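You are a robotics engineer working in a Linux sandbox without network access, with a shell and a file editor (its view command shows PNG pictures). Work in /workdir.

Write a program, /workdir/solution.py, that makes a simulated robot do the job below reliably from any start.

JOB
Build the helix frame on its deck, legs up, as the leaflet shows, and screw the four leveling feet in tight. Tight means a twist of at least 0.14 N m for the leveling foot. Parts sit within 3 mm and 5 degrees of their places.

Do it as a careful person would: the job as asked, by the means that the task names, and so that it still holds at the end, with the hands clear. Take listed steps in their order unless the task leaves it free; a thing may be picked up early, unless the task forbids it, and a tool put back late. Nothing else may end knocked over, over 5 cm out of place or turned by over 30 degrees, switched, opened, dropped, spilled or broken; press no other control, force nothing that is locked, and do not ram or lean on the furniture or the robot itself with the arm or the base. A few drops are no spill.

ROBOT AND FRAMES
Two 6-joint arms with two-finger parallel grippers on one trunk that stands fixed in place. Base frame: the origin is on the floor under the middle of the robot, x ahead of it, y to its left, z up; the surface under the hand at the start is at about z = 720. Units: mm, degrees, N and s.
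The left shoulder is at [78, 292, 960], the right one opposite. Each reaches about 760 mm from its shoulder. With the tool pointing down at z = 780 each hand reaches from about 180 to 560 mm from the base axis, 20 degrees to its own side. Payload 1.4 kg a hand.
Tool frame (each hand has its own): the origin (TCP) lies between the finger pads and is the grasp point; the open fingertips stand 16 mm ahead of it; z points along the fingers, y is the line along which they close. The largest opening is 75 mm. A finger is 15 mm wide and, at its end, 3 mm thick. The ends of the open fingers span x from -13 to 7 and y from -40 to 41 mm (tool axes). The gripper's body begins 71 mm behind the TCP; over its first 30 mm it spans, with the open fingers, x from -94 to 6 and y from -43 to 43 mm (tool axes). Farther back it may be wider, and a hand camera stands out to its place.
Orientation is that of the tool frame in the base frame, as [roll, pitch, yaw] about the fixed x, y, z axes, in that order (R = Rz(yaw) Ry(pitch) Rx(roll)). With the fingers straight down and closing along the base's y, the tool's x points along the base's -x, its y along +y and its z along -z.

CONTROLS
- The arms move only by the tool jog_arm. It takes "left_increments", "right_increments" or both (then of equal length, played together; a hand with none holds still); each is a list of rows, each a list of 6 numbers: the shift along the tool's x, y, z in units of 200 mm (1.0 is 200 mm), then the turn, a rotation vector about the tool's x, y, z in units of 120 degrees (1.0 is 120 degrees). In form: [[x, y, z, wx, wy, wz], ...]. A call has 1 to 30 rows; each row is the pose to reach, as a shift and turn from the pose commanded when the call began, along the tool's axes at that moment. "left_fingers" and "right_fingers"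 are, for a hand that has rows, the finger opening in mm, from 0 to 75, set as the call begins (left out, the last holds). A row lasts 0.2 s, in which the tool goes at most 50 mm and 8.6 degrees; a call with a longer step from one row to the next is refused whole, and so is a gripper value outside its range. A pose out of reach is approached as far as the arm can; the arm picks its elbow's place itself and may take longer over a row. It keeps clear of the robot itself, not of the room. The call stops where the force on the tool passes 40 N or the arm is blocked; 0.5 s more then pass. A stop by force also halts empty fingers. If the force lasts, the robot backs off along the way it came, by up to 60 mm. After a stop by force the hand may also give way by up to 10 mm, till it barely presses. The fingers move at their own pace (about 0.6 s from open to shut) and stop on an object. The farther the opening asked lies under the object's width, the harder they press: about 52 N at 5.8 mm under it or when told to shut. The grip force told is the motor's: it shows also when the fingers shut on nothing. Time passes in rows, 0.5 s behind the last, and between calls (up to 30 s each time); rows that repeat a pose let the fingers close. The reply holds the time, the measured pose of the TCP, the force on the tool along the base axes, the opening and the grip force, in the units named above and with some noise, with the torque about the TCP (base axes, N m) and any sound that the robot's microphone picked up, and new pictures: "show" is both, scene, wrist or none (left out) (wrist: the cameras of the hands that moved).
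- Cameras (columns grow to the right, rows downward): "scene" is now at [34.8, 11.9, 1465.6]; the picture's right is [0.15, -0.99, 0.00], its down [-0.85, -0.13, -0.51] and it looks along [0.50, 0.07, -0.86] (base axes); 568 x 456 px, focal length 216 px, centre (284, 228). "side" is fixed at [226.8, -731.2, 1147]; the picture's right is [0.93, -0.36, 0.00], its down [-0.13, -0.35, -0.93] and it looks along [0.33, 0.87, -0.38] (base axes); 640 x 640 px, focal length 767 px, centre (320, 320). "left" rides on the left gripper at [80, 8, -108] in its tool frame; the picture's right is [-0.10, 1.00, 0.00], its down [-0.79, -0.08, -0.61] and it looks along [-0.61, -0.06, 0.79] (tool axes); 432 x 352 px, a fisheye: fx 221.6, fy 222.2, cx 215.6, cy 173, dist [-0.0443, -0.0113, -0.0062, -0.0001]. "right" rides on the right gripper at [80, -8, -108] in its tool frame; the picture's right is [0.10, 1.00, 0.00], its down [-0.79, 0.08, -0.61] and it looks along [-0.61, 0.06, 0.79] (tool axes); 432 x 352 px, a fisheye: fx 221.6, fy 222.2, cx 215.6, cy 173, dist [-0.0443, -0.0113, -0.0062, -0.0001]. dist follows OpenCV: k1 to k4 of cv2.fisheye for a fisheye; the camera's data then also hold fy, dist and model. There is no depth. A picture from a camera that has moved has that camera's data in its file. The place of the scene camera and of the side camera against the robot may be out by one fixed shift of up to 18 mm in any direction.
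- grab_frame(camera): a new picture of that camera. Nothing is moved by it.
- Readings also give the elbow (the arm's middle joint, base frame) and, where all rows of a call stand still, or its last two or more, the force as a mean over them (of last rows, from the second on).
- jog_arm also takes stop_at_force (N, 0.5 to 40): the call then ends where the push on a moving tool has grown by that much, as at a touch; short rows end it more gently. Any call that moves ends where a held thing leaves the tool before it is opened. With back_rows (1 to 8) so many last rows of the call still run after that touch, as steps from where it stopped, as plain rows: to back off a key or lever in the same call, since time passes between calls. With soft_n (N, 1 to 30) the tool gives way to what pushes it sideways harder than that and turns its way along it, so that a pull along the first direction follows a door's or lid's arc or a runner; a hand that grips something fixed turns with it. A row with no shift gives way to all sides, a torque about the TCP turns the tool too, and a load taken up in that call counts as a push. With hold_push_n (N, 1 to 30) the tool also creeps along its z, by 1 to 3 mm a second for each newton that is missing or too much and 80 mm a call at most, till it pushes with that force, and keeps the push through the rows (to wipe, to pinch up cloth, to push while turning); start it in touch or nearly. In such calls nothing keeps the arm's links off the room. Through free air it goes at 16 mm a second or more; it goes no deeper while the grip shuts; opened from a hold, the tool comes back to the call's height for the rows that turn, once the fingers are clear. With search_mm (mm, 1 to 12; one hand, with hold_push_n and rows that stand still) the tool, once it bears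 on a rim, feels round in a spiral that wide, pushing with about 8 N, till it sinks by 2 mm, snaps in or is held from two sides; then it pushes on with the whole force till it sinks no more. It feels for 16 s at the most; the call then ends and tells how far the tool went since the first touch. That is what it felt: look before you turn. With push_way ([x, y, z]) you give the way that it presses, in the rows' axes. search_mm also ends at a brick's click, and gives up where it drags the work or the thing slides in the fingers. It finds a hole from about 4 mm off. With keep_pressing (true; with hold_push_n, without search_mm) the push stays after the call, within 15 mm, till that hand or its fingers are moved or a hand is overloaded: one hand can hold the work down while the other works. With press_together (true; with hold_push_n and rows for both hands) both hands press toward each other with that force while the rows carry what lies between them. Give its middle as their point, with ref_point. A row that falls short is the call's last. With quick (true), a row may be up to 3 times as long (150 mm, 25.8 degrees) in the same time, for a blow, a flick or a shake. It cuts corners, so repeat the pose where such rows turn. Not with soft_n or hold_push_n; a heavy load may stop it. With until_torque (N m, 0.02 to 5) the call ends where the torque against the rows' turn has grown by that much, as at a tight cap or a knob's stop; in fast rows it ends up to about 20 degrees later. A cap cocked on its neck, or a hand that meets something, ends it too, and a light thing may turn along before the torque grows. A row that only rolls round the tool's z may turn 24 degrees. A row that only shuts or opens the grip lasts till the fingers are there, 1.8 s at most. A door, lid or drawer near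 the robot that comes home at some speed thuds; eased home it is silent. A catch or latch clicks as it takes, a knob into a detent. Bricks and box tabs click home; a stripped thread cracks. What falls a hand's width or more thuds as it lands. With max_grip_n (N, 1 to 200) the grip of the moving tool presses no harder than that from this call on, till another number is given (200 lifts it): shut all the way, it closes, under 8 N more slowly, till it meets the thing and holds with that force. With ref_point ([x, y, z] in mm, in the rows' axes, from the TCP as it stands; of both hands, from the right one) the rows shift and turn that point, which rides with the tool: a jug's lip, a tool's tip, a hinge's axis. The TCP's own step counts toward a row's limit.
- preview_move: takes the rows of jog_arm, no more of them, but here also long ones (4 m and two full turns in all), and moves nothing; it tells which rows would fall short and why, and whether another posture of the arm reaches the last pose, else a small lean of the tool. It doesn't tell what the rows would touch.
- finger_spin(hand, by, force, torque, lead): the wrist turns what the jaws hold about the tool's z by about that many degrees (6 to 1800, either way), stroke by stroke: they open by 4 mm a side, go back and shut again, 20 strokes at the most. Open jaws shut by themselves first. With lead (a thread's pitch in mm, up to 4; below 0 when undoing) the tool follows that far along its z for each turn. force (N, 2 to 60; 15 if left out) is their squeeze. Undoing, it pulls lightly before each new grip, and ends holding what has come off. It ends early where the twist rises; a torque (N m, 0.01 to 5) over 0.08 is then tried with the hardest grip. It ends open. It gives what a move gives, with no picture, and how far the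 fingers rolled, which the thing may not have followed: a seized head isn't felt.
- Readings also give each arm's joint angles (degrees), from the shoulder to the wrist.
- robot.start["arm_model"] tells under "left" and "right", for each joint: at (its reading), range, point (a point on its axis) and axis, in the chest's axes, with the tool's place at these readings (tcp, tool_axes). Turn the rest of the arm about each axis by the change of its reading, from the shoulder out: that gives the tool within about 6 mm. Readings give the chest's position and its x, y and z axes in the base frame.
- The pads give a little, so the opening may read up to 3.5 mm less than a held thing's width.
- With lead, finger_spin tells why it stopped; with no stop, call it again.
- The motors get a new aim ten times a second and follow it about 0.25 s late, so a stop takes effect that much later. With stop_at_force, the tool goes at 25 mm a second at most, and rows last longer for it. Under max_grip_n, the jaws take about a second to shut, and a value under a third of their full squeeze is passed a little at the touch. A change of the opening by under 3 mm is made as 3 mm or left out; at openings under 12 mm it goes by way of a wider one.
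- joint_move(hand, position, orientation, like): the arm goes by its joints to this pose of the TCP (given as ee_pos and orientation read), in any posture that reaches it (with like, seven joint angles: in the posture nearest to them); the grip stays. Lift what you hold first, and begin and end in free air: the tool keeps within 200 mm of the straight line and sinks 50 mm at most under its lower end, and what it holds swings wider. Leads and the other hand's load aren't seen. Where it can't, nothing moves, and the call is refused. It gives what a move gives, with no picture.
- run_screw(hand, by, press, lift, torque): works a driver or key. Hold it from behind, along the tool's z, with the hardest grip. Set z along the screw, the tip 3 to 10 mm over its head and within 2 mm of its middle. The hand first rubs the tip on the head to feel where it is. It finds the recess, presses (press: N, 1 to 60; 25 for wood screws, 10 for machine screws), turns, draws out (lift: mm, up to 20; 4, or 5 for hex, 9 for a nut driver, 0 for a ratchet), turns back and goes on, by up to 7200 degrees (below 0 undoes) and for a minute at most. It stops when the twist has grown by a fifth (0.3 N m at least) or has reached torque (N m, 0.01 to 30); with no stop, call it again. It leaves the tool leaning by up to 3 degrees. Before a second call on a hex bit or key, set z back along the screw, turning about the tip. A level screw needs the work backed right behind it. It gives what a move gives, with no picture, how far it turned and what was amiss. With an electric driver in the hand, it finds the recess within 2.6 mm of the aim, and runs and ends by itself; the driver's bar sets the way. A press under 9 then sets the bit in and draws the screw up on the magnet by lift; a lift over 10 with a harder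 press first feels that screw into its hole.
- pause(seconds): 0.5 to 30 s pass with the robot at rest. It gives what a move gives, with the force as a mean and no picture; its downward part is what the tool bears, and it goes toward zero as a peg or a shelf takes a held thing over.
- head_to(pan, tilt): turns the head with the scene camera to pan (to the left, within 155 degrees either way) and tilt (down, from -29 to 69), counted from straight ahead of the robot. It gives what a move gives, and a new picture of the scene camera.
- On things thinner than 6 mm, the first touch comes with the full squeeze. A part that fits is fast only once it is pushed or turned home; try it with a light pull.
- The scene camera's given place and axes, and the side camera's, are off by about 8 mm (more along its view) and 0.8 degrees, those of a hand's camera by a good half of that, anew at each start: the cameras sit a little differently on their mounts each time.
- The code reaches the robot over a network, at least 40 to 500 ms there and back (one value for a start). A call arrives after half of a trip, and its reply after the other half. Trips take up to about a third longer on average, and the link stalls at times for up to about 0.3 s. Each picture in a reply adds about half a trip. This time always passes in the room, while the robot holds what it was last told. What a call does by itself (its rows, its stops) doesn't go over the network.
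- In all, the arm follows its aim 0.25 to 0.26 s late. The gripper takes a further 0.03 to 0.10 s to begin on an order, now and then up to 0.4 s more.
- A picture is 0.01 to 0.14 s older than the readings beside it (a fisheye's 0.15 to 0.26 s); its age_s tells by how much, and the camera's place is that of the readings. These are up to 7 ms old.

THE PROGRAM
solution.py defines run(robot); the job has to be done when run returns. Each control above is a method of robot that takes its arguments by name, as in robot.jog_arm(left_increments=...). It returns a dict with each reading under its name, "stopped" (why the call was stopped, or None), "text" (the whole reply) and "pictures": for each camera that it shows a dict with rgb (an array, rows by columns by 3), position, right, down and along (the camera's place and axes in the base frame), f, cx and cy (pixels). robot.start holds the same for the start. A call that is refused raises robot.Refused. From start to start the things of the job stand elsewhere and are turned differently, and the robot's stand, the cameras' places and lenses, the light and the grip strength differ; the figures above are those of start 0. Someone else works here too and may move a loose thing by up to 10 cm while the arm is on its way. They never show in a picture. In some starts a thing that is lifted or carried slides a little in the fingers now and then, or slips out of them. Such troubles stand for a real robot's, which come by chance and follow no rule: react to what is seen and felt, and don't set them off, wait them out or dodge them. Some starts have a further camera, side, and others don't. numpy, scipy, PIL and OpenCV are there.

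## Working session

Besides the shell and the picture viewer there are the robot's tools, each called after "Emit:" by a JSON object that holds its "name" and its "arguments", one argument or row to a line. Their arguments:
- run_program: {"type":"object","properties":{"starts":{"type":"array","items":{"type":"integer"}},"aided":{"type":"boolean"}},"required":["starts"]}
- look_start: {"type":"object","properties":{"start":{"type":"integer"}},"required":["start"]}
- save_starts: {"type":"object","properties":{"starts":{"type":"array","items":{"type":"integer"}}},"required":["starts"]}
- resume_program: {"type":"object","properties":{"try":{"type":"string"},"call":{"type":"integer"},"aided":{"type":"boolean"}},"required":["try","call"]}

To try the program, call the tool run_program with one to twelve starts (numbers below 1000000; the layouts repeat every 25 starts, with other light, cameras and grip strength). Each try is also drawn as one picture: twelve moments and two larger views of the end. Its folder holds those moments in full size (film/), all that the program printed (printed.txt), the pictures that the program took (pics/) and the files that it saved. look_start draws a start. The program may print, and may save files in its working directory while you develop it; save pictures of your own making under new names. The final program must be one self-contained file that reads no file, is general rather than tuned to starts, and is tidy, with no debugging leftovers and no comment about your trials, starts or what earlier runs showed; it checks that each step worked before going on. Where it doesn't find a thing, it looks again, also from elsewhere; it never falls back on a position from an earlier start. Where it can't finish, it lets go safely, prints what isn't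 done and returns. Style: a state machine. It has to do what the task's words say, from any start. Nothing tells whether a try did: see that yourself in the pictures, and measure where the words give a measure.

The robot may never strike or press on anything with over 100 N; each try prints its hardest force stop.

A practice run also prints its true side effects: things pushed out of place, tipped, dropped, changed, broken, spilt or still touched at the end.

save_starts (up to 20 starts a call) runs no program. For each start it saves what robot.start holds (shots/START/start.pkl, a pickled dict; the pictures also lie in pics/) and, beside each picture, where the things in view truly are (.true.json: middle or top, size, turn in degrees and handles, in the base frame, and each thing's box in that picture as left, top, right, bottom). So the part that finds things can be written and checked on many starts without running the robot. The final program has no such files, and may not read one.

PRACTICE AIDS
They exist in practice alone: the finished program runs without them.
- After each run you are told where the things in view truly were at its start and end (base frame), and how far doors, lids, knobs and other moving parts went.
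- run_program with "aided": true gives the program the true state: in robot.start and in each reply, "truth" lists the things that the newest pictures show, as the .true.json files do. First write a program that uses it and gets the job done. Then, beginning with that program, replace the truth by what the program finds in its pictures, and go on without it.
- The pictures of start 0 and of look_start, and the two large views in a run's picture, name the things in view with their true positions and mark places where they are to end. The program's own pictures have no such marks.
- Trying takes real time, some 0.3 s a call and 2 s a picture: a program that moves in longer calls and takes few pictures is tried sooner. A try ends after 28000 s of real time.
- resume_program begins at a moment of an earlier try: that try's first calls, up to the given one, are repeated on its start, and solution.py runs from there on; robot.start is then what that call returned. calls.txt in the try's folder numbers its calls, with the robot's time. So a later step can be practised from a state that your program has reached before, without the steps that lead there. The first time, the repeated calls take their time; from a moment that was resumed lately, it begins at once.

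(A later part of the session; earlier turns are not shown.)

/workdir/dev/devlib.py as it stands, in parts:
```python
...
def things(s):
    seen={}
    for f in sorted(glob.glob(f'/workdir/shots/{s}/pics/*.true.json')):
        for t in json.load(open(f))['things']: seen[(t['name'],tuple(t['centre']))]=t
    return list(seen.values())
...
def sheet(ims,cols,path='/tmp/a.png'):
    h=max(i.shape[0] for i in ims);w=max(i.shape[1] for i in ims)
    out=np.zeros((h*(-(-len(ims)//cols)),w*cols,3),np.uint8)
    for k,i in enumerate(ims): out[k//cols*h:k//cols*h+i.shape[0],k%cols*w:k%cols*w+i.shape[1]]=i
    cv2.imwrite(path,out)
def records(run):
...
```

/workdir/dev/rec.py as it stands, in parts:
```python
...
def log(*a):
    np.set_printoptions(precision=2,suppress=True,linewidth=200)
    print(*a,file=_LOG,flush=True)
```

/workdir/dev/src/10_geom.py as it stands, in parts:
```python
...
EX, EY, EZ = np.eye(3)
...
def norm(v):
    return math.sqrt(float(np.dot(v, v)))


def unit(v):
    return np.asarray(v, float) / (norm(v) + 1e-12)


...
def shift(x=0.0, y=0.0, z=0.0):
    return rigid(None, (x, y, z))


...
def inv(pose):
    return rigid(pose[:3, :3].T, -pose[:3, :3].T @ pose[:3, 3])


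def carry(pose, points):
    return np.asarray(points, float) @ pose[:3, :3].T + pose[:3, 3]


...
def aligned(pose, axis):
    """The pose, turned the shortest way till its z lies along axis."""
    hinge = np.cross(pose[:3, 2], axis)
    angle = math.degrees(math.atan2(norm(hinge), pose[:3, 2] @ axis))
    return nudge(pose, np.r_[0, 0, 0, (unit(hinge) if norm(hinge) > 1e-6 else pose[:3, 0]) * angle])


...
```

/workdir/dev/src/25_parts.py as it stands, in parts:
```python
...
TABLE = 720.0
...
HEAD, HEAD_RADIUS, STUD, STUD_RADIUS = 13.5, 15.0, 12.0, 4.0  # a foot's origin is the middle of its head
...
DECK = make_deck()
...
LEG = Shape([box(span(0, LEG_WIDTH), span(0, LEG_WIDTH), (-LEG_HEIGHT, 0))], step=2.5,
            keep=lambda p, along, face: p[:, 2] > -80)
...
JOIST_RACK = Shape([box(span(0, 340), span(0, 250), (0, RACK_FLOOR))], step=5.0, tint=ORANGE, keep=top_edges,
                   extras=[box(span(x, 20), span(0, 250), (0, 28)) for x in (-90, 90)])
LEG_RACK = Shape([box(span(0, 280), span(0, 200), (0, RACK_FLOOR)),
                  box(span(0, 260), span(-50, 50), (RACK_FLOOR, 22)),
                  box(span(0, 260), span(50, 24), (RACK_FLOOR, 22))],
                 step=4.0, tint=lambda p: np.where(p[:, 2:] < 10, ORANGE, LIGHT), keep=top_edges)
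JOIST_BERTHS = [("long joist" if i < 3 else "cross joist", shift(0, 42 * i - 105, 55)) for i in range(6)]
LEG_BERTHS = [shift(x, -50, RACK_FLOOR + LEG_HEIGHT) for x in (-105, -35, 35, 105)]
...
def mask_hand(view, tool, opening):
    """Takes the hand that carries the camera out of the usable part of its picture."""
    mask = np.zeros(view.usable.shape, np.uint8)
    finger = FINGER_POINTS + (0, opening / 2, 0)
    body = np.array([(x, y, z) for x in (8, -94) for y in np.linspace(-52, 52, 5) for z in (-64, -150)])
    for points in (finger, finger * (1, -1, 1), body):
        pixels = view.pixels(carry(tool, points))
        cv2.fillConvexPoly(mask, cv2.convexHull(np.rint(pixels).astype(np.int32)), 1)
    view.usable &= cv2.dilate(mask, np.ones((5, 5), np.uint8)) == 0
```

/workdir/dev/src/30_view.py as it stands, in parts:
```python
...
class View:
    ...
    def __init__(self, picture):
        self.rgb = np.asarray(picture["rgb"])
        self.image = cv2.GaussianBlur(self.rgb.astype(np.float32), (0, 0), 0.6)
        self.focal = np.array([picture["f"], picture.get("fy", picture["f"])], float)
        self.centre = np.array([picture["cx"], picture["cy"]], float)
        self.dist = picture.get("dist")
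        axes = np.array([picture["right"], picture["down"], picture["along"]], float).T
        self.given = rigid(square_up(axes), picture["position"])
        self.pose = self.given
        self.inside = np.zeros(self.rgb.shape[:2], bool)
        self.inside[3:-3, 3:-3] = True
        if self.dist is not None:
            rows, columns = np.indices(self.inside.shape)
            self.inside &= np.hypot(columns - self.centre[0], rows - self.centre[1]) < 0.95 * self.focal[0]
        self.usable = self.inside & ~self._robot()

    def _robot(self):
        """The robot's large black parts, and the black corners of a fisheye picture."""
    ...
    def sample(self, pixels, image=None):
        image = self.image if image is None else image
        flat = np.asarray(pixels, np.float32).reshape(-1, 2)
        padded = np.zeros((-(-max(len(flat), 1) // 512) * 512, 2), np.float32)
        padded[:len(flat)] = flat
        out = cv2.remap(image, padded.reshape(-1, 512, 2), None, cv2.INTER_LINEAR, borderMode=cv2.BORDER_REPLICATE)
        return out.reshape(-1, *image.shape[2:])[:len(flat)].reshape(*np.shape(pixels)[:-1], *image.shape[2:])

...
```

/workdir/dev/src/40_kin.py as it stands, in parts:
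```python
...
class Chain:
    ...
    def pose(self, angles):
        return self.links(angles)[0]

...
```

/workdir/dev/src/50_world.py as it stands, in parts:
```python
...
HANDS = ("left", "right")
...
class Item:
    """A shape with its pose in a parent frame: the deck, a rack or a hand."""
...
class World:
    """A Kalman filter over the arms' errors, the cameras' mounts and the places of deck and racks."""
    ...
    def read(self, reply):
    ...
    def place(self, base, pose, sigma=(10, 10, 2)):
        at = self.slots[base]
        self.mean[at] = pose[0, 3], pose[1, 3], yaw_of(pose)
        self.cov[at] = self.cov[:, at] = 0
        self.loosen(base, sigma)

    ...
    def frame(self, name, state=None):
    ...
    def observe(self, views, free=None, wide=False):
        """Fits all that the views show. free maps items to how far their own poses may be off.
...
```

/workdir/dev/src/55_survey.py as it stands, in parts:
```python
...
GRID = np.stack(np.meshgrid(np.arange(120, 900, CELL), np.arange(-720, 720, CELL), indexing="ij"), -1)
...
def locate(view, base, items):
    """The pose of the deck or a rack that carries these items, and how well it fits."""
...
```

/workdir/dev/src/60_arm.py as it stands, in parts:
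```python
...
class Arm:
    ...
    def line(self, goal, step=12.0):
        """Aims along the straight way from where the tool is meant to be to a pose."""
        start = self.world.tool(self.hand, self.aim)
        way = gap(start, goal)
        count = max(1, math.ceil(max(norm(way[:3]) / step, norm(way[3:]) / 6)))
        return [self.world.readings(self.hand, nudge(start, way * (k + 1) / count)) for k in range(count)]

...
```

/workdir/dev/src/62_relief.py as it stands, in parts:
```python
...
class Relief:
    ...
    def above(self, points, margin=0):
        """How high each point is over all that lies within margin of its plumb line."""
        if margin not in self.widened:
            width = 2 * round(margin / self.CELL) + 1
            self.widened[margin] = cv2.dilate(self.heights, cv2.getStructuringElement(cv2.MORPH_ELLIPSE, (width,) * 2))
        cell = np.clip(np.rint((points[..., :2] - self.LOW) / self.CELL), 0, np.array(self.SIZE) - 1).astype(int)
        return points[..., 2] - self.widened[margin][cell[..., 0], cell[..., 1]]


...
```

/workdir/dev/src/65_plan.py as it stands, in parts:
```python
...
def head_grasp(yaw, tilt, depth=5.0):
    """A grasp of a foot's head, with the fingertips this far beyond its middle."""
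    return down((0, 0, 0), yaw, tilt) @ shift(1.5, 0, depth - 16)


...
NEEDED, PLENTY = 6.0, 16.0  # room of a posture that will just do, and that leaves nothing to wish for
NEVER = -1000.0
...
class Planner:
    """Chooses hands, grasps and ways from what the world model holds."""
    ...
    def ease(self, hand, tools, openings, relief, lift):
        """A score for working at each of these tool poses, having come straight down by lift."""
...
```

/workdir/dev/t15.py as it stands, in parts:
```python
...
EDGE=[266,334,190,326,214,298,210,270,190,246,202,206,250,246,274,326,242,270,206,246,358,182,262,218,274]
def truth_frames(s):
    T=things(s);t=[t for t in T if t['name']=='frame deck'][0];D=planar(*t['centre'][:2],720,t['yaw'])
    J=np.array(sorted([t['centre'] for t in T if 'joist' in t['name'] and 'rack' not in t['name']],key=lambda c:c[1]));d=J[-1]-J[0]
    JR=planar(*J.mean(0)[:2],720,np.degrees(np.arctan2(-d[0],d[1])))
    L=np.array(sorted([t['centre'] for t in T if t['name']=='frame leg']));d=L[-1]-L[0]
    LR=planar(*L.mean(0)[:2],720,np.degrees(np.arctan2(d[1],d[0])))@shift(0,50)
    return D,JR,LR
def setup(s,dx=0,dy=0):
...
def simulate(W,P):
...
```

```bash
cd /workdir/dev; cat >> src/65_plan.py <<'EOF'

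    def stroke(self, foot):
        """The hand, tilt and yaws, in clockwise order, of the best stroke for turning a foot."""
        centre, relief = shift(*self.world.pose(foot)[:3, 3]), self.relief([foot])
        yaws, best = np.arange(360, -360, -5.0), (NEVER, None, 0, [])
        for hand, tilt in itertools.product(HANDS, (0, 12, 24, 36, 48)):
            tools = centre @ np.array([head_grasp(yaw, tilt, 2.0) for yaw in yaws[:72]])
            labels, count = ndimage.label(np.tile(self.ease(hand, tools, 48, relief, 30), 2) > NEEDED + 1)
            if count:
                run = yaws[labels == np.bincount(labels)[1:].argmax() + 1]
                best = max(best, (min(len(run) * 5, 200) - 2.0 * tilt, hand, tilt, run), key=lambda entry: entry[0])
        return best[1:]
EOF
cat > t16.py <<'EOF'
from t15 import *
for s in map(int,sys.argv[1:]):
    D=truth_frames(s)[0];dx=min(0,max(EDGE[s]+105,345)-D[0,3]);t=time.time()
    W,P,D=setup(s,dx);txt=simulate(W,P)
    st=[P.stroke(f) for f in W.items if f.kind=='foot']
    print(s,D[:2,3].round(),int(dx),txt,' '.join(f'{h[0]}{t}:{len(r)*5}' for h,t,r in st))
EOF
echo 0 1 2 3 4 5 6 7 8 9 10 11 12 13 14 15 16 17 18 19 20 21 22 23 24 | OMP_NUM_THREADS=1 xargs -n 13 -P 2 python3 t16.py 2>&1 | sort -n | tail -40
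```

```text
0 [503.  50.] -132  L16 L16 L16| L15 L15 L15| L9 R14 R15 R16| L13 R13 R16 R16 l0:230 l0:230 l0:240 r12:225
1 [ 538. -117.] -99  Lp6 L14 L16| Lp6 L13 L15| R14 R15 R14 R16| Rp-4 Rp6 R14 R16 r0:240 r36:110 r12:185 l0:235
2 [375. -62.] -30  R14 L16 L16| L13 L15 L16| R14 R16 R16 R16| Rp1 R16 R16 R16 r0:235 l0:185 l12:220 r0:215
3 [ 549. -114.] -118  R9 L14 L15| Lp6 L13 L15| R9 R14 R16 R16| R13 R13 R16 R16 l0:235 r0:235 l36:125 r12:220
4 [392. -58.] -47  L14 L16 L16| L12 L15 L16| R14 R16 R16 R16| R5 Rp11 Rp11 R16 r0:230 r0:235 l0:235 l12:220
5 [546.  80.] -143  L16 L16 L16| L15 L15 L15| Rr8 R14 R15 R16| R4 Rp6 R15 R15 l0:230 l0:230 l0:240 r24:165
6 [447.   3.] -102  L16 L16 L16| L15 L16 L16| R14 R16 R16 R16| R13 R16 R16 R16 l0:240 r0:240 l0:235 r0:235
7 [519. -44.] -144  L14 L16 L16| L11 L15 L15| R14 R16 R16 R16| R6 R13 R15 R15 l0:235 r0:235 l12:225 r0:235
8 [ 401. -109.] -56  R15 L16 L16| Lp-5 L15 L16| R15 R16 R16 R16| Rp10 Rp11 R15 R16 r0:245 l0:235 l12:220 r0:235
9 [ 469. -111.] -118  R14 L16 L16| L13 L15 L15| R15 R16 R16 R16| Rp11 R15 R16 R16 r12:190 r0:190 r0:235 r0:245
10 [ 408. -117.] -63  R14 L16 L16| L13 L15 L15| R15 R16 R16 R16| Rp11 R15 R16 FAIL1 r0:245 r0:180 r0:235 r0:15
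11 [ 472. -101.] -127  L14 L16 L16| Lp5 L15 L16| R15 R16 R16 R16| R15 R15 R15 R16 l0:235 r0:240 r0:230 l12:220
12 [490.   0.] -135  L16 L16 L16| L14 L15 L15| R14 R14 R16 R16| R13 R15 R16 R16 l0:240 l0:235 r0:240 r0:235
13 [461. -41.] -110  L15 L16 L16| L13 L15 L16| R14 R16 R16 R16| Rp11 R13 R15 R16 l0:240 l12:170 r0:230 r0:195
14 [499.  12.] -120  L15 L16 L16| L14 L16 L16| R14 R15 R16 R16| Rp2 R15 R16 R16 l0:230 l0:235 r0:235 r0:235
15 [529. -24.] -98  L14 L16 L16| Lp6 L15 L15| R8 R14 R16 R16| R5 R12 R16 R16 l0:235 r0:235 l36:115 r24:165
16 [480.  -8.] -133  L16 L16 L16| L14 L16 L16| R14 R16 R16 R16| L3 L3 R15 R16 l0:240 r0:240 l0:230 r0:235
17 [510. -39.] -135  L14 L16 L16| L11 L15 L15| R13 R16 R16 R16| Rp4 Rp11 R15 R15 l0:235 r0:240 l12:220 r0:235
18 [390.  50.] -45  L16 L16 L16| L15 L16 L16| R13 R15 R16 R16| R12 R14 R16 R16 l0:235 l0:230 r0:230 l0:240
19 [478. -45.] -127  L15 L16 L16| L12 L15 L16| R14 R15 R16 R16| R1 R3 R15 R16 l0:240 l0:235 r0:235 r0:245
20 [ 576. -106.] -113  Lp2 L14 L16| Lp6 L13 L15| R14 R15 R14 R16| R12 R13 R15 R16 l0:230 r0:235 l36:110 r12:170
21 [387. -85.] -42  R15 L16 L16| L10 L15 L16| R15 R16 R16 R16| Rp11 R15 R16 R16 r12:145 r0:235 l0:235 r0:195
22 [ 523. -149.] -156  R14 L15 L16| Lp5 L13 L15| R14 R15 R16 R16| Rp9 Rp11 R13 R16 l0:230 r0:240 r12:225 r0:235
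23 [461.  52.] -116  L16 L16 L16| L15 L16 L16| R14 R15 R16 R16| R-2 Rp11 R14 R15 l0:230 l0:235 l0:240 r0:230
24 [ 492. -150.] -113  R13 L14 L16| Lp5 L13 L15| R14 R15 R16 R16| R15 R15 R15 R16 l0:235 r0:240 r12:210 r0:235
```

```bash
cd /workdir/dev; python3 - <<'EOF'
p='src/25_parts.py';s=open(p).read()
s=s.replace('''    view.usable &= cv2.dilate(mask, np.ones((5, 5), np.uint8)) == 0''','''    view.open = view.inside & (cv2.dilate(mask, np.ones((5, 5), np.uint8)) == 0)
    view.usable &= view.open''')
open(p,'w').write(s)
p='src/30_view.py';s=open(p).read()
s=s.replace('''        self.usable = self.inside & ~self._robot()
''','''        self.usable = self.open = self.inside & ~self._robot()
''')
open(p,'w').write(s)
p='src/25_parts.py';s=open(p).read()
s=s.replace("    view.usable &= view.open","    view.usable = view.usable & view.open")
open(p,'w').write(s)
EOF
cat > src/63_feet.py <<'EOF'
# ---------------------------------------------------------------- finding the feet

PAD, PAD_RADIUS = 2.0, 12.6  # the raised disc on a foot's head
RIM = np.arange(28) * 2 * math.pi / 28


def lengthen(vectors):
    return vectors / (np.linalg.norm(vectors, axis=-1, keepdims=True) + 1e-9)


def spokes(axes, sight):
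    """Unit vectors all round each axis, the first one square to the line of sight."""
    side = lengthen(np.cross(axes, sight + 1e-3))
    return np.cos(RIM)[:, None] * side[:, None] + np.sin(RIM)[:, None] * np.cross(axes, side)[:, None]


def darkness(rgb):
    """High on dark grey, low on wood even in shadow; shadows add a constant."""
    red, blue = np.log(rgb[..., 0] + 6), np.log(rgb[..., 2] + 6)
    return -(red + 0.7 * (red - blue))


class Patch:
    """What a view shows round one point, as by a plain camera that looks straight at it."""

    CELL, HALF = 0.7, 70

    def __init__(self, view, point):
        self.point, self.range = point, norm(point - view.pose[:3, 3])
        self.axes = aligned(view.pose, unit(point - view.pose[:3, 3]))[:3, :3]
        steps = np.arange(-self.HALF, self.HALF + 1) * self.CELL
        pixels = view.pixels(point + steps[None, :, None] * self.axes[:, 0] + steps[:, None, None] * self.axes[:, 1])
        rgb, clear = view.sample(pixels), view.clear(pixels, view.open)
        self.dark = np.where(clear, darkness(rgb), np.nan)
        self.shine = np.where(clear, np.log(rgb[..., 2] + 6), np.nan)
        self.seen = clear[self.HALF - 22:self.HALF + 23, self.HALF - 22:self.HALF + 23].mean()
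        self.step = max(1.0, 1.1 * self.range / view.focal[0])

    def at(self, image, points):
        xy = points[..., :2] * (self.range / self.CELL / (self.range + points[..., 2:])) + self.HALF + 0.5
        cell = np.clip(xy, 0, 2 * self.HALF).astype(np.int32)
        return image[cell[..., 1], cell[..., 0]]

    def contrast(self, image, points, outward, most):
        outward = lengthen(outward * (1, 1, 0)) * self.step
        return np.nan_to_num(np.clip((self.at(image, points - outward) - self.at(image, points + outward)) / most, -0.4, 1))

    def score(self, centres, axes):
        """How well feet with these middles of the head and axes (stud to pad) match the picture."""
        centres, axes = (centres - self.point) @ self.axes, axes @ self.axes
        sight = lengthen(centres + (0, 0, self.range))
        facing = -(axes * sight).sum(1)
        round_ = spokes(axes, sight)
        toward = -(round_ * sight[:, None]).sum(2)
        end = np.where(toward * facing[:, None] > 0, -1, 1)
        rim = centres[:, None] + HEAD_RADIUS * round_ + (end * (HEAD - PAD) / 2 - PAD / 2)[..., None] * axes[:, None]
        out = round_ * abs(facing)[:, None, None] + (end * abs(toward))[..., None] * axes[:, None] / (abs(facing) + 1e-3).clip(0.8)[:, None, None]
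        flanks = round_[:, [0, 0, 14, 14]]
        sides = centres[:, None] + HEAD_RADIUS * flanks + np.array([2, -4, 2, -4])[:, None] * axes[:, None]
        total = 0.85 * self.contrast(self.dark, rim, out, 0.4).mean(1) + 0.15 * self.contrast(self.dark, sides, flanks, 0.4).mean(1)
        pad = centres[:, None] + PAD_RADIUS * round_ + HEAD / 2 * axes[:, None]
        total += 0.4 * self.contrast(self.shine, pad, round_, 0.35).mean(1) * np.clip(facing * 3, 0, 1)
        depths = np.array([3.0, 6.5, 10.0])
        stud = centres[:, None] - (HEAD / 2 + depths)[:, None] * axes[:, None]
        shown = (facing[:, None] < 0) | (depths * np.sqrt(1 - facing[:, None] ** 2) > 14 * facing[:, None])
        beside = [self.at(self.shine, stud + sign * 7 * round_[:, :1]) for sign in (1, -1)]
        gleam = np.nan_to_num(np.clip((self.at(self.shine, stud) - np.maximum(*beside) - 0.1) / 0.5, -0.3, 1))
        return total + 0.45 * (gleam * shown).mean(1)


def resting(relief):
    """Sets feet of given places and axes down on whatever lies under them."""
    def rest(centres, axes):
        round_ = spokes(axes, EX)[:, ::2]
        rings = [(HEAD / 2, PAD_RADIUS), (HEAD / 2 - PAD, HEAD_RADIUS), (-HEAD / 2, HEAD_RADIUS), (-HEAD / 2 - STUD, STUD_RADIUS)]
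        gaps = np.array([relief.above(centres[:, None] + z * axes[:, None] + r * round_).min(1) for z, r in rings])
        sunk = (axes[:, 2] > 0.98) & (relief.above(centres * (1, 1, 0)) < -TABLE - 20) & (gaps[2] - gaps[3] > STUD - 1)
        return centres - np.where(sunk, gaps[2], gaps.min(0))[:, None] * EZ
    return rest


def fit_foot(views, centre, axes, spread, swing, adjust=None):
    """The likeliest pose of a foot near centre with an axis near one of axes, and its score.

    spread is a matrix that turns unit noise into errors of place, swing the error of the axis.
    """
    patches = [patch for patch in (Patch(view, centre) for view in views) if patch.seen > 0.3]
    if not patches:
        return None, 0.0
    rng = np.random.default_rng(0)
    centres, axes = np.tile(centre, (2400, 1)), np.resize(axes, (2400, 3))
    for scale, kept in ((1.0, 100), (0.4, 60), (0.25, 30), (0.15, 15), (0.08, 1)):
        noise = rng.normal(size=(2, len(axes), 3)) * scale * (np.arange(len(axes)) % 12 > 0)[:, None]
        centres, axes = centres + noise[0] @ spread.T, lengthen(axes + noise[1] @ swing.T)
        centres = adjust(centres, axes) if adjust else centres
        scores = sum(patch.score(centres, axes) for patch in patches) / sum(patch.seen for patch in patches)
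        best = np.argsort(-scores)[:kept]
        centres, axes = np.repeat(centres[best], 12, 0), np.repeat(axes[best], 12, 0)
    return aligned(shift(*centres[0]), axes[0]), scores.max()


def any_axes():
    """Axes of a foot at rest: on its stud, on its head, on its rim, on both, or leaning."""
    tilts = np.radians([0, 0, 180, 180, 48, 48, 48, 94, 94, 94, 20, 70, 125, 155])
    return np.array([(math.sin(t) * math.cos(y), math.sin(t) * math.sin(y), math.cos(t)) for y in RIM for t in tilts])


def fit_lying_foot(views, relief, centre, spread):
    return fit_foot(views, centre, any_axes(), np.diag([spread, spread, 0]), 0.13 * np.eye(3), resting(relief))


def dark_spots(views, region, count):
    """Places near the table, within a mask on GRID, that look dark and about a foot wide."""
    total, weight = np.zeros(GRID.shape[:2]), np.zeros(GRID.shape[:2])
    for view in views:
        pixels = view.pixels(np.dstack([GRID, np.full(GRID.shape[:2], TABLE + 16)]))
        dark, clear = darkness(view.sample(pixels)), view.clear(pixels, view.open)
        blob = cv2.morphologyEx(dark, cv2.MORPH_TOPHAT, cv2.getStructuringElement(cv2.MORPH_ELLIPSE, (13, 13)))
        total += cv2.GaussianBlur(np.minimum(blob, 0.8), (0, 0), 2.2) * clear
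        weight += clear
    score = total / (weight + 0.3) * region
    peaks = np.argwhere((score == ndimage.maximum_filter(score, 7)) & (score > 0.1))
    return [np.r_[GRID[i, j], TABLE + 16] for i, j in sorted(peaks, key=lambda at: -score[tuple(at)])[:count]]
EOF
cat > t17.py <<'EOF'
from t15 import *
def kit():
    return {'deck':[Item('deck',DECK,'deck',np.eye(4))],
     'joist rack':[Item('rack',JOIST_RACK,'joist rack',np.eye(4))]+[Item(k,KINDS[k].shape,'joist rack',b) for k,b in JOIST_BERTHS],
     'leg rack':[Item('rack',LEG_RACK,'leg rack',np.eye(4))]+[Item('leg',LEG,'leg rack',b) for b in LEG_BERTHS]}
def load(s):
    R=records(f'011_start{s}');W=World(R[0][2]);views=[]
    for n,(name,k,r) in enumerate(R[:16]):
        if n==0: continue
        if 'left_ee_pos' in r: W.read(r)
        if n==3:
            v=W.view(r,'scene')
            for b,items in kit().items():
                P,sc=locate(v,b,items);W.place(b,P,(14,14,2));W.items+=items
            W.observe([v])
        if n in(6,8,10,13,15) and 'right' in (r.get('pictures') or {}):
            v=W.view(r,'right');W.observe([v],wide=n<11);v.rel=inv(W.frame('leg rack'))@v.pose;views.append(v)
    for v in views: v.pose=W.frame('leg rack')@v.rel
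    return W,views
if __name__=='__main__':
    pickle.dump({s:load(s) for s in(29,30,33,35,41,48,32,42)},open('/tmp/feet.pkl','wb'))
EOF
python3 t17.py; cat > t18.py <<'EOF'
from t15 import *
data=pickle.load(open('/tmp/feet.pkl','rb'));ims=[]
def draw(v,P,sc=200):
    p=v.pixels(P[:3,3]);d=norm(v.pose[:3,3]-P[:3,3]);r=int(222*36/d)
    c=cv2.getRectSubPix(np.ascontiguousarray(v.rgb[:,:,::-1]),(2*r,2*r),(float(p[0]),float(p[1])))
    c=cv2.resize(c,(sc,sc),interpolation=cv2.INTER_CUBIC);c=np.clip(c*1.6,0,255).astype(np.uint8)
    for z,rad,col in((HEAD/2,PAD_RADIUS,(0,255,0)),(-HEAD/2,15,(0,0,255)),(-HEAD/2-12,4,(255,200,0))):
        for q in (v.pixels(carry(P,np.c_[rad*np.cos(RIM),rad*np.sin(RIM),RIM*0+z]))-p)*sc/(2*r)+sc/2: cv2.circle(c,(int(q[0]),int(q[1])),1,col,-1)
    return c
if __name__=='__main__':
  for s,(W,views) in data.items():
    t0=time.time();P=Planner(W);rel=P.relief();L=W.frame('leg rack');LT=truth_frames(s%25)[2]
    region=(abs(carry(inv(L),np.dstack([GRID,GRID[...,0]*0+720]))[...,:2]-(0,40))<(180,130)).all(-1)
    T=[(carry(L@inv(LT),t['centre']),t['tilt']) for t in things(s%25) if 'foot' in t['name']]
    out=[]
    for c in dark_spots(views[:3],region,8):
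        F,sc=fit_lying_foot(views[:3],rel,c,5)
        if F is None: continue
        mid=carry(F,(0,0,-6));t=min(T,key=lambda t:norm(t[0]-mid));e=mid-t[0]
        if norm(e)<15:
            out.append(f'{sc:.2f} t{t[1]}:{np.degrees(np.arccos(F[2,2])):.0f} {e.round().astype(int)}')
            ims.append(draw(max(views[:3],key=lambda v:Patch(v,F[:3,3]).seen-Patch(v,F[:3,3]).range/500),F,190))
        else: out.append(f'({sc:.2f})')
    print(s,' | '.join(out),round(time.time()-t0,1))
  sheet(ims,8)
EOF
python3 t18.py
```

```text
29 1.44 t180:175 [0 0 3] | 1.24 t94:88 [ 0 -1  0] | 1.27 t180:179 [-1  0  0] | 1.03 t0:19 [0 2 0] | (0.33) | (0.24) | (0.35) | (0.47) 1.1
30 1.38 t180:174 [-2 -1  3] | 1.02 t48:32 [-3 -1  2] | 1.28 t0:13 [ 1 -1  0] | 0.83 t0:4 [-1 -1  0] | (0.12) | (0.13) | (0.35) | (0.33) 0.9
33 1.41 t180:177 [-1 -1  0] | 1.34 t180:174 [ 0 -1  1] | (0.62) | 1.27 t0:1 [0 0 0] | (0.54) | (0.57) | (0.43) | (0.57) 1.1
35 1.08 t48:44 [-1  0  1] | 1.37 t164:164 [-1 -1  1] | 1.26 t0:18 [ 1 -1  0] | 1.28 t0:6 [-1 -2  0] | (0.40) | (0.27) | (0.61) | (0.27) 1.1
41 0.81 t95:85 [-4 -1  8] | 1.14 t94:89 [1 0 0] | 1.22 t0:2 [0 0 0] | (0.61) | 1.29 t0:3 [0 0 0] | (0.64) | (0.45) | (0.43) 1.0
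48 1.38 t153:155 [-1  0  1] | 1.09 t48:45 [ 0 -1  1] | 1.29 t0:11 [-2 -2  2] | 0.98 t48:47 [0 0 1] | (0.27) | (0.33) | (0.30) | (0.34) 1.1
32 1.27 t0:8 [-1 -2  0] | 1.01 t47:42 [-1  0  5] | 1.24 t0:12 [1 0 0] | 1.14 t0:3 [-1  0  0] | (0.41) | (0.35) | (0.12) | (0.33) 1.0
42 1.11 t180:166 [-1  0  2] | 1.26 t0:14 [ 0 -2  0] | 1.06 t180:174 [-1 -1  1] | 1.20 t0:16 [1 0 0] | 1.18 t180:175 [ 0 -1  1] | (0.14) | (0.33) | (0.33) 1.0
```

View /tmp/a.png

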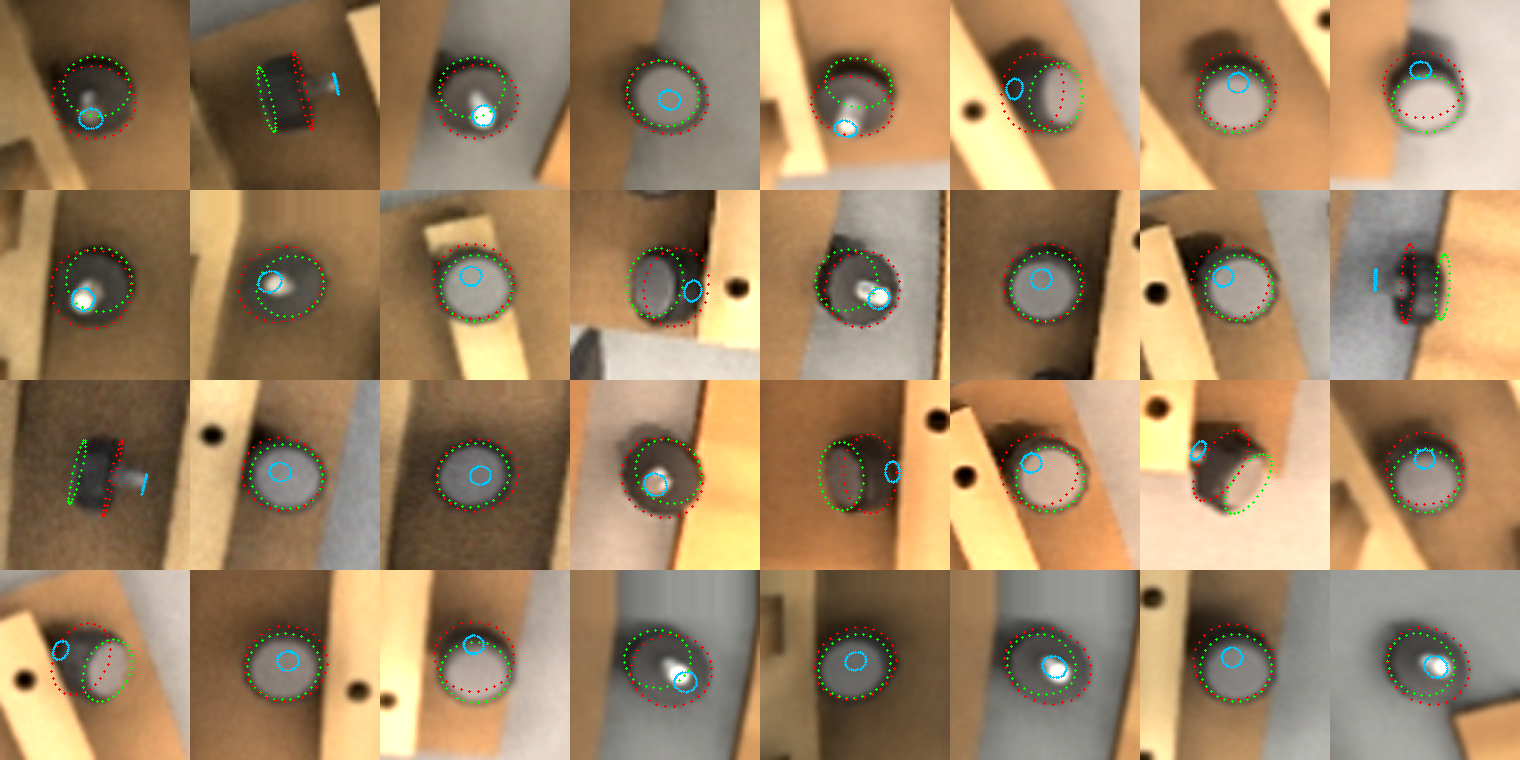

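```bash
cd /workdir/dev; cat > t19.py <<'EOF'
from t18 import *
import devlib
g=devlib.__dict__
cases=[]
for s,(W,views) in data.items():
    P=Planner(W);L=W.frame('leg rack');LT=truth_frames(s%25)[2]
    for t in things(s%25):
        if 'foot' in t['name'] and t['tilt']==0: cases.append((views,carry(L@inv(LT),t['centre'])+(0,0,5.75)))
pats=[([p for p in (Patch(v,c) for v in views) if p.seen>.5],c) for views,c in cases]
G=np.array(list(itertools.product(np.arange(-2,2.1,.5),np.arange(-2,2.1,.5),(-1,0,1))))
def ev():
    tot=0
    for ps,c in pats:
        tot+=sum(p.score(c+G,np.tile(EZ,(len(G),1))).max() for p in ps)/len(ps)
    return tot/len(pats)
for name,vals in(('PAD_RADIUS',(11.5,12,12.6,13,13.5)),('PAD',(0,1,2,3,4)),('HEAD_RADIUS',(14,14.5,15,15.5)),('HEAD',(11,12,13.5,15))):
    old=g[name];o=[]
    for v in vals: g[name]=v;o.append(round(ev(),3))
    g[name]=old;print(name,vals,o)
EOF
python3 t19.py
```

```text
PAD_RADIUS (11.5, 12, 12.6, 13, 13.5) [np.float32(1.165), np.float32(1.143), np.float32(1.089), np.float32(1.044), np.float32(0.987)]
PAD (0, 1, 2, 3, 4) [np.float32(1.09), np.float32(1.094), np.float32(1.089), np.float32(1.077), np.float32(1.058)]
HEAD_RADIUS (14, 14.5, 15, 15.5) [np.float32(1.031), np.float32(1.075), np.float32(1.089), np.float32(1.065)]
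HEAD (11, 12, 13.5, 15) [np.float32(1.113), np.float32(1.107), np.float32(1.089), np.float32(1.06)]
```

```bash
cd /workdir/dev; python3 - <<'EOF'
p='src/63_feet.py';s=open(p).read()
s=s.replace("PAD, PAD_RADIUS = 2.0, 12.6  # the raised disc on a foot's head","PAD_RADIUS = 11.6  # the raised disc on a foot's head\nRIM_HIGH, RIM_LOW = 5.0, -5.5  # where the head's knurled wall ends")
s=s.replace("(end * (HEAD - PAD) / 2 - PAD / 2)[..., None]","np.where(end > 0, RIM_HIGH, RIM_LOW)[..., None]")
s=s.replace("(HEAD / 2 - PAD, HEAD_RADIUS), (-HEAD / 2, HEAD_RADIUS)","(RIM_HIGH, HEAD_RADIUS), (-HEAD / 2, HEAD_RADIUS)")
open(p,'w').write(s)
p='t19.py';s=open(p).read()
s=s[:s.index('for name,vals')].replace("t['tilt']==0: cases.append((views,carry(L@inv(LT),t['centre'])+(0,0,5.75)))","t['tilt'] in(0,180): sg=1 if t['tilt']==0 else -1;cases.append((views,carry(L@inv(LT),t['centre'])+(0,0,5.75*sg),sg))").replace(",c) for views,c in",",c,sg) for views,c,sg in").replace("for ps,c in","for ps,c,sg in").replace("np.tile(EZ,","np.tile(EZ*sg,")
s+='''for name,vals in(('PAD_RADIUS',(10.5,11,11.5,12)),('RIM_HIGH',(3,4,5,6,7)),('RIM_LOW',(-7,-6,-5,-4,-3))):
    old=g[name];o=[]
    for v in vals: g[name]=v;o.append(round(float(ev()),3))
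    g[name]=old;print(name,vals,o)
'''
open(p,'w').write(s)
EOF
python3 t19.py
```

```text
PAD_RADIUS (10.5, 11, 11.5, 12) [1.194, 1.2, 1.196, 1.183]
RIM_HIGH (3, 4, 5, 6, 7) [1.185, 1.191, 1.194, 1.189, 1.177]
RIM_LOW (-7, -6, -5, -4, -3) [1.181, 1.19, 1.197, 1.199, 1.198]
```

```bash
cd /workdir/dev; python3 - <<'EOF'
p='src/63_feet.py';s=open(p).read()
s=s.replace("PAD_RADIUS = 11.6","PAD_RADIUS = 11.2").replace("5.0, -5.5","5.0, -5.0")
a=s.index('def resting(relief):');b=s.index('def fit_foot(')
s=s[:a]+'''def resting(relief):
    """Sets feet of given places and axes down on what lies under them, and favours stable tilts."""
    rings = [(HEAD / 2, PAD_RADIUS), (RIM_HIGH, HEAD_RADIUS), (RIM_LOW - 1, HEAD_RADIUS), (-HEAD / 2 - STUD, STUD_RADIUS)]

    def rest(centres, axes):
        round_ = spokes(axes, EX)[:, ::2]
        gaps = np.array([relief.above(centres[:, None] + z * axes[:, None] + r * round_, -2).min(1) for z, r in rings])
        in_hole = (axes[:, 2] > 0.98) & (relief.above(centres * (1, 1, 0)) < -TABLE - 20)
        tilts = np.degrees(np.arccos(axes[:, 2].clip(-1, 1)))
        stable = np.exp(-((tilts[:, None] - STABLE_TILTS) / 6) ** 2).max(1)
        return centres - np.where(in_hole, gaps[2], gaps.min(0))[:, None] * EZ, 0.1 * stable
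    return rest


'''+s[b:]
s=s.replace('''        centres = adjust(centres, axes) if adjust else centres
        scores = sum(patch.score(centres, axes) for patch in patches) / sum(patch.seen for patch in patches)
        best = np.argsort(-scores)[:kept]''','''        centres, favour = adjust(centres, axes)
        scores = sum(patch.score(centres, axes) for patch in patches) / sum(patch.seen for patch in patches)
        best = np.argsort(-scores - favour)[:kept]''')
s=s.replace("spread, swing, adjust=None):","spread, swing, adjust):").replace("axes[0]), scores.max()","axes[0]), scores[best[0]]")
s=s.replace("RIM = np.arange(28)","STABLE_TILTS = np.array([0, 48, 94, 180])  # on its stud, on stud and rim, on its rim, on its head\nRIM = np.arange(28)")
s=s.replace('''    """Axes of a foot at rest: on its stud, on its head, on its rim, on both, or leaning."""
    tilts = np.radians([0, 0, 180, 180, 48, 48, 48, 94, 94, 94, 20, 70, 125, 155])''','''    """Axes that a foot at rest may have."""
    tilts = np.radians([*np.repeat(STABLE_TILTS, (2, 3, 3, 2)), 20, 70, 125, 155])''')
open(p,'w').write(s)
p='src/62_relief.py';s=open(p).read()
s=s.replace('''        """How high each point is over all that lies within margin of its plumb line."""
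        if margin not in self.widened:
            width = 2 * round(margin / self.CELL) + 1
            self.widened[margin] = cv2.dilate(self.heights, cv2.getStructuringElement(cv2.MORPH_ELLIPSE, (width,) * 2))
''','''        """How high each point is over the things under it, these being widened by margin."""
        if margin not in self.widened:
            disc = cv2.getStructuringElement(cv2.MORPH_ELLIPSE, (2 * round(abs(margin) / self.CELL) + 1,) * 2)
            self.widened[margin] = (cv2.dilate if margin > 0 else cv2.erode)(self.heights, disc)
''')
open(p,'w').write(s)
EOF
python3 t18.py
```

```text
29 1.47 t180:179 [ 0 -1  0] | 1.27 t94:95 [0 0 1] | 1.28 t180:179 [0 0 0] | 1.14 t0:2 [-1 -1  0] | (0.31) | (0.25) | (0.35) | (0.50) 1.1
30 1.39 t180:180 [ 1 -1  0] | 1.13 t48:48 [ 2 -1  1] | 1.29 t0:1 [0 0 0] | 0.94 t0:1 [-1 -1  0] | (0.41) | (0.33) | (0.33) | (0.34) 1.0
33 1.41 t180:179 [ 1 -1  0] | 1.35 t180:179 [ 0 -1  0] | (0.59) | 1.38 t0:1 [ 0  0 -1] | (0.55) | (0.51) | (0.36) | (0.51) 1.2
35 1.29 t48:48 [0 1 0] | 1.35 t164:176 [-2 -1  1] | 1.24 t0:1 [0 0 0] | 1.26 t0:2 [-1 -2  0] | (0.36) | (0.30) | (0.74) | (0.40) 1.2
41 0.80 t95:92 [ 1 11  0] | 1.17 t94:95 [0 1 1] | 1.25 t0:0 [ 0 -1  0] | (0.57) | 1.32 t0:2 [-1  0  0] | (0.61) | (0.46) | (0.45) 1.0
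48 1.39 t153:159 [-1  0  1] | 1.27 t48:51 [0 0 1] | 1.29 t0:1 [-1 -1  0] | 1.08 t48:49 [-2 -1  0] | (0.41) | (0.31) | (0.24) | (0.27) 1.0
32 1.27 t0:2 [ 0 -1  0] | 1.20 t47:44 [-1 -1  1] | 1.28 t0:1 [0 0 0] | 1.25 t0:1 [-1 -1  0] | (0.40) | (0.34) | (0.36) | (0.27) 1.0
42 1.09 t180:178 [-1  0  0] | 1.28 t0:1 [0 0 0] | 1.07 t180:176 [-1  0  1] | 1.24 t0:1 [0 0 0] | 1.19 t180:179 [0 0 0] | (0.34) | (0.32) | (0.35) 1.0
```

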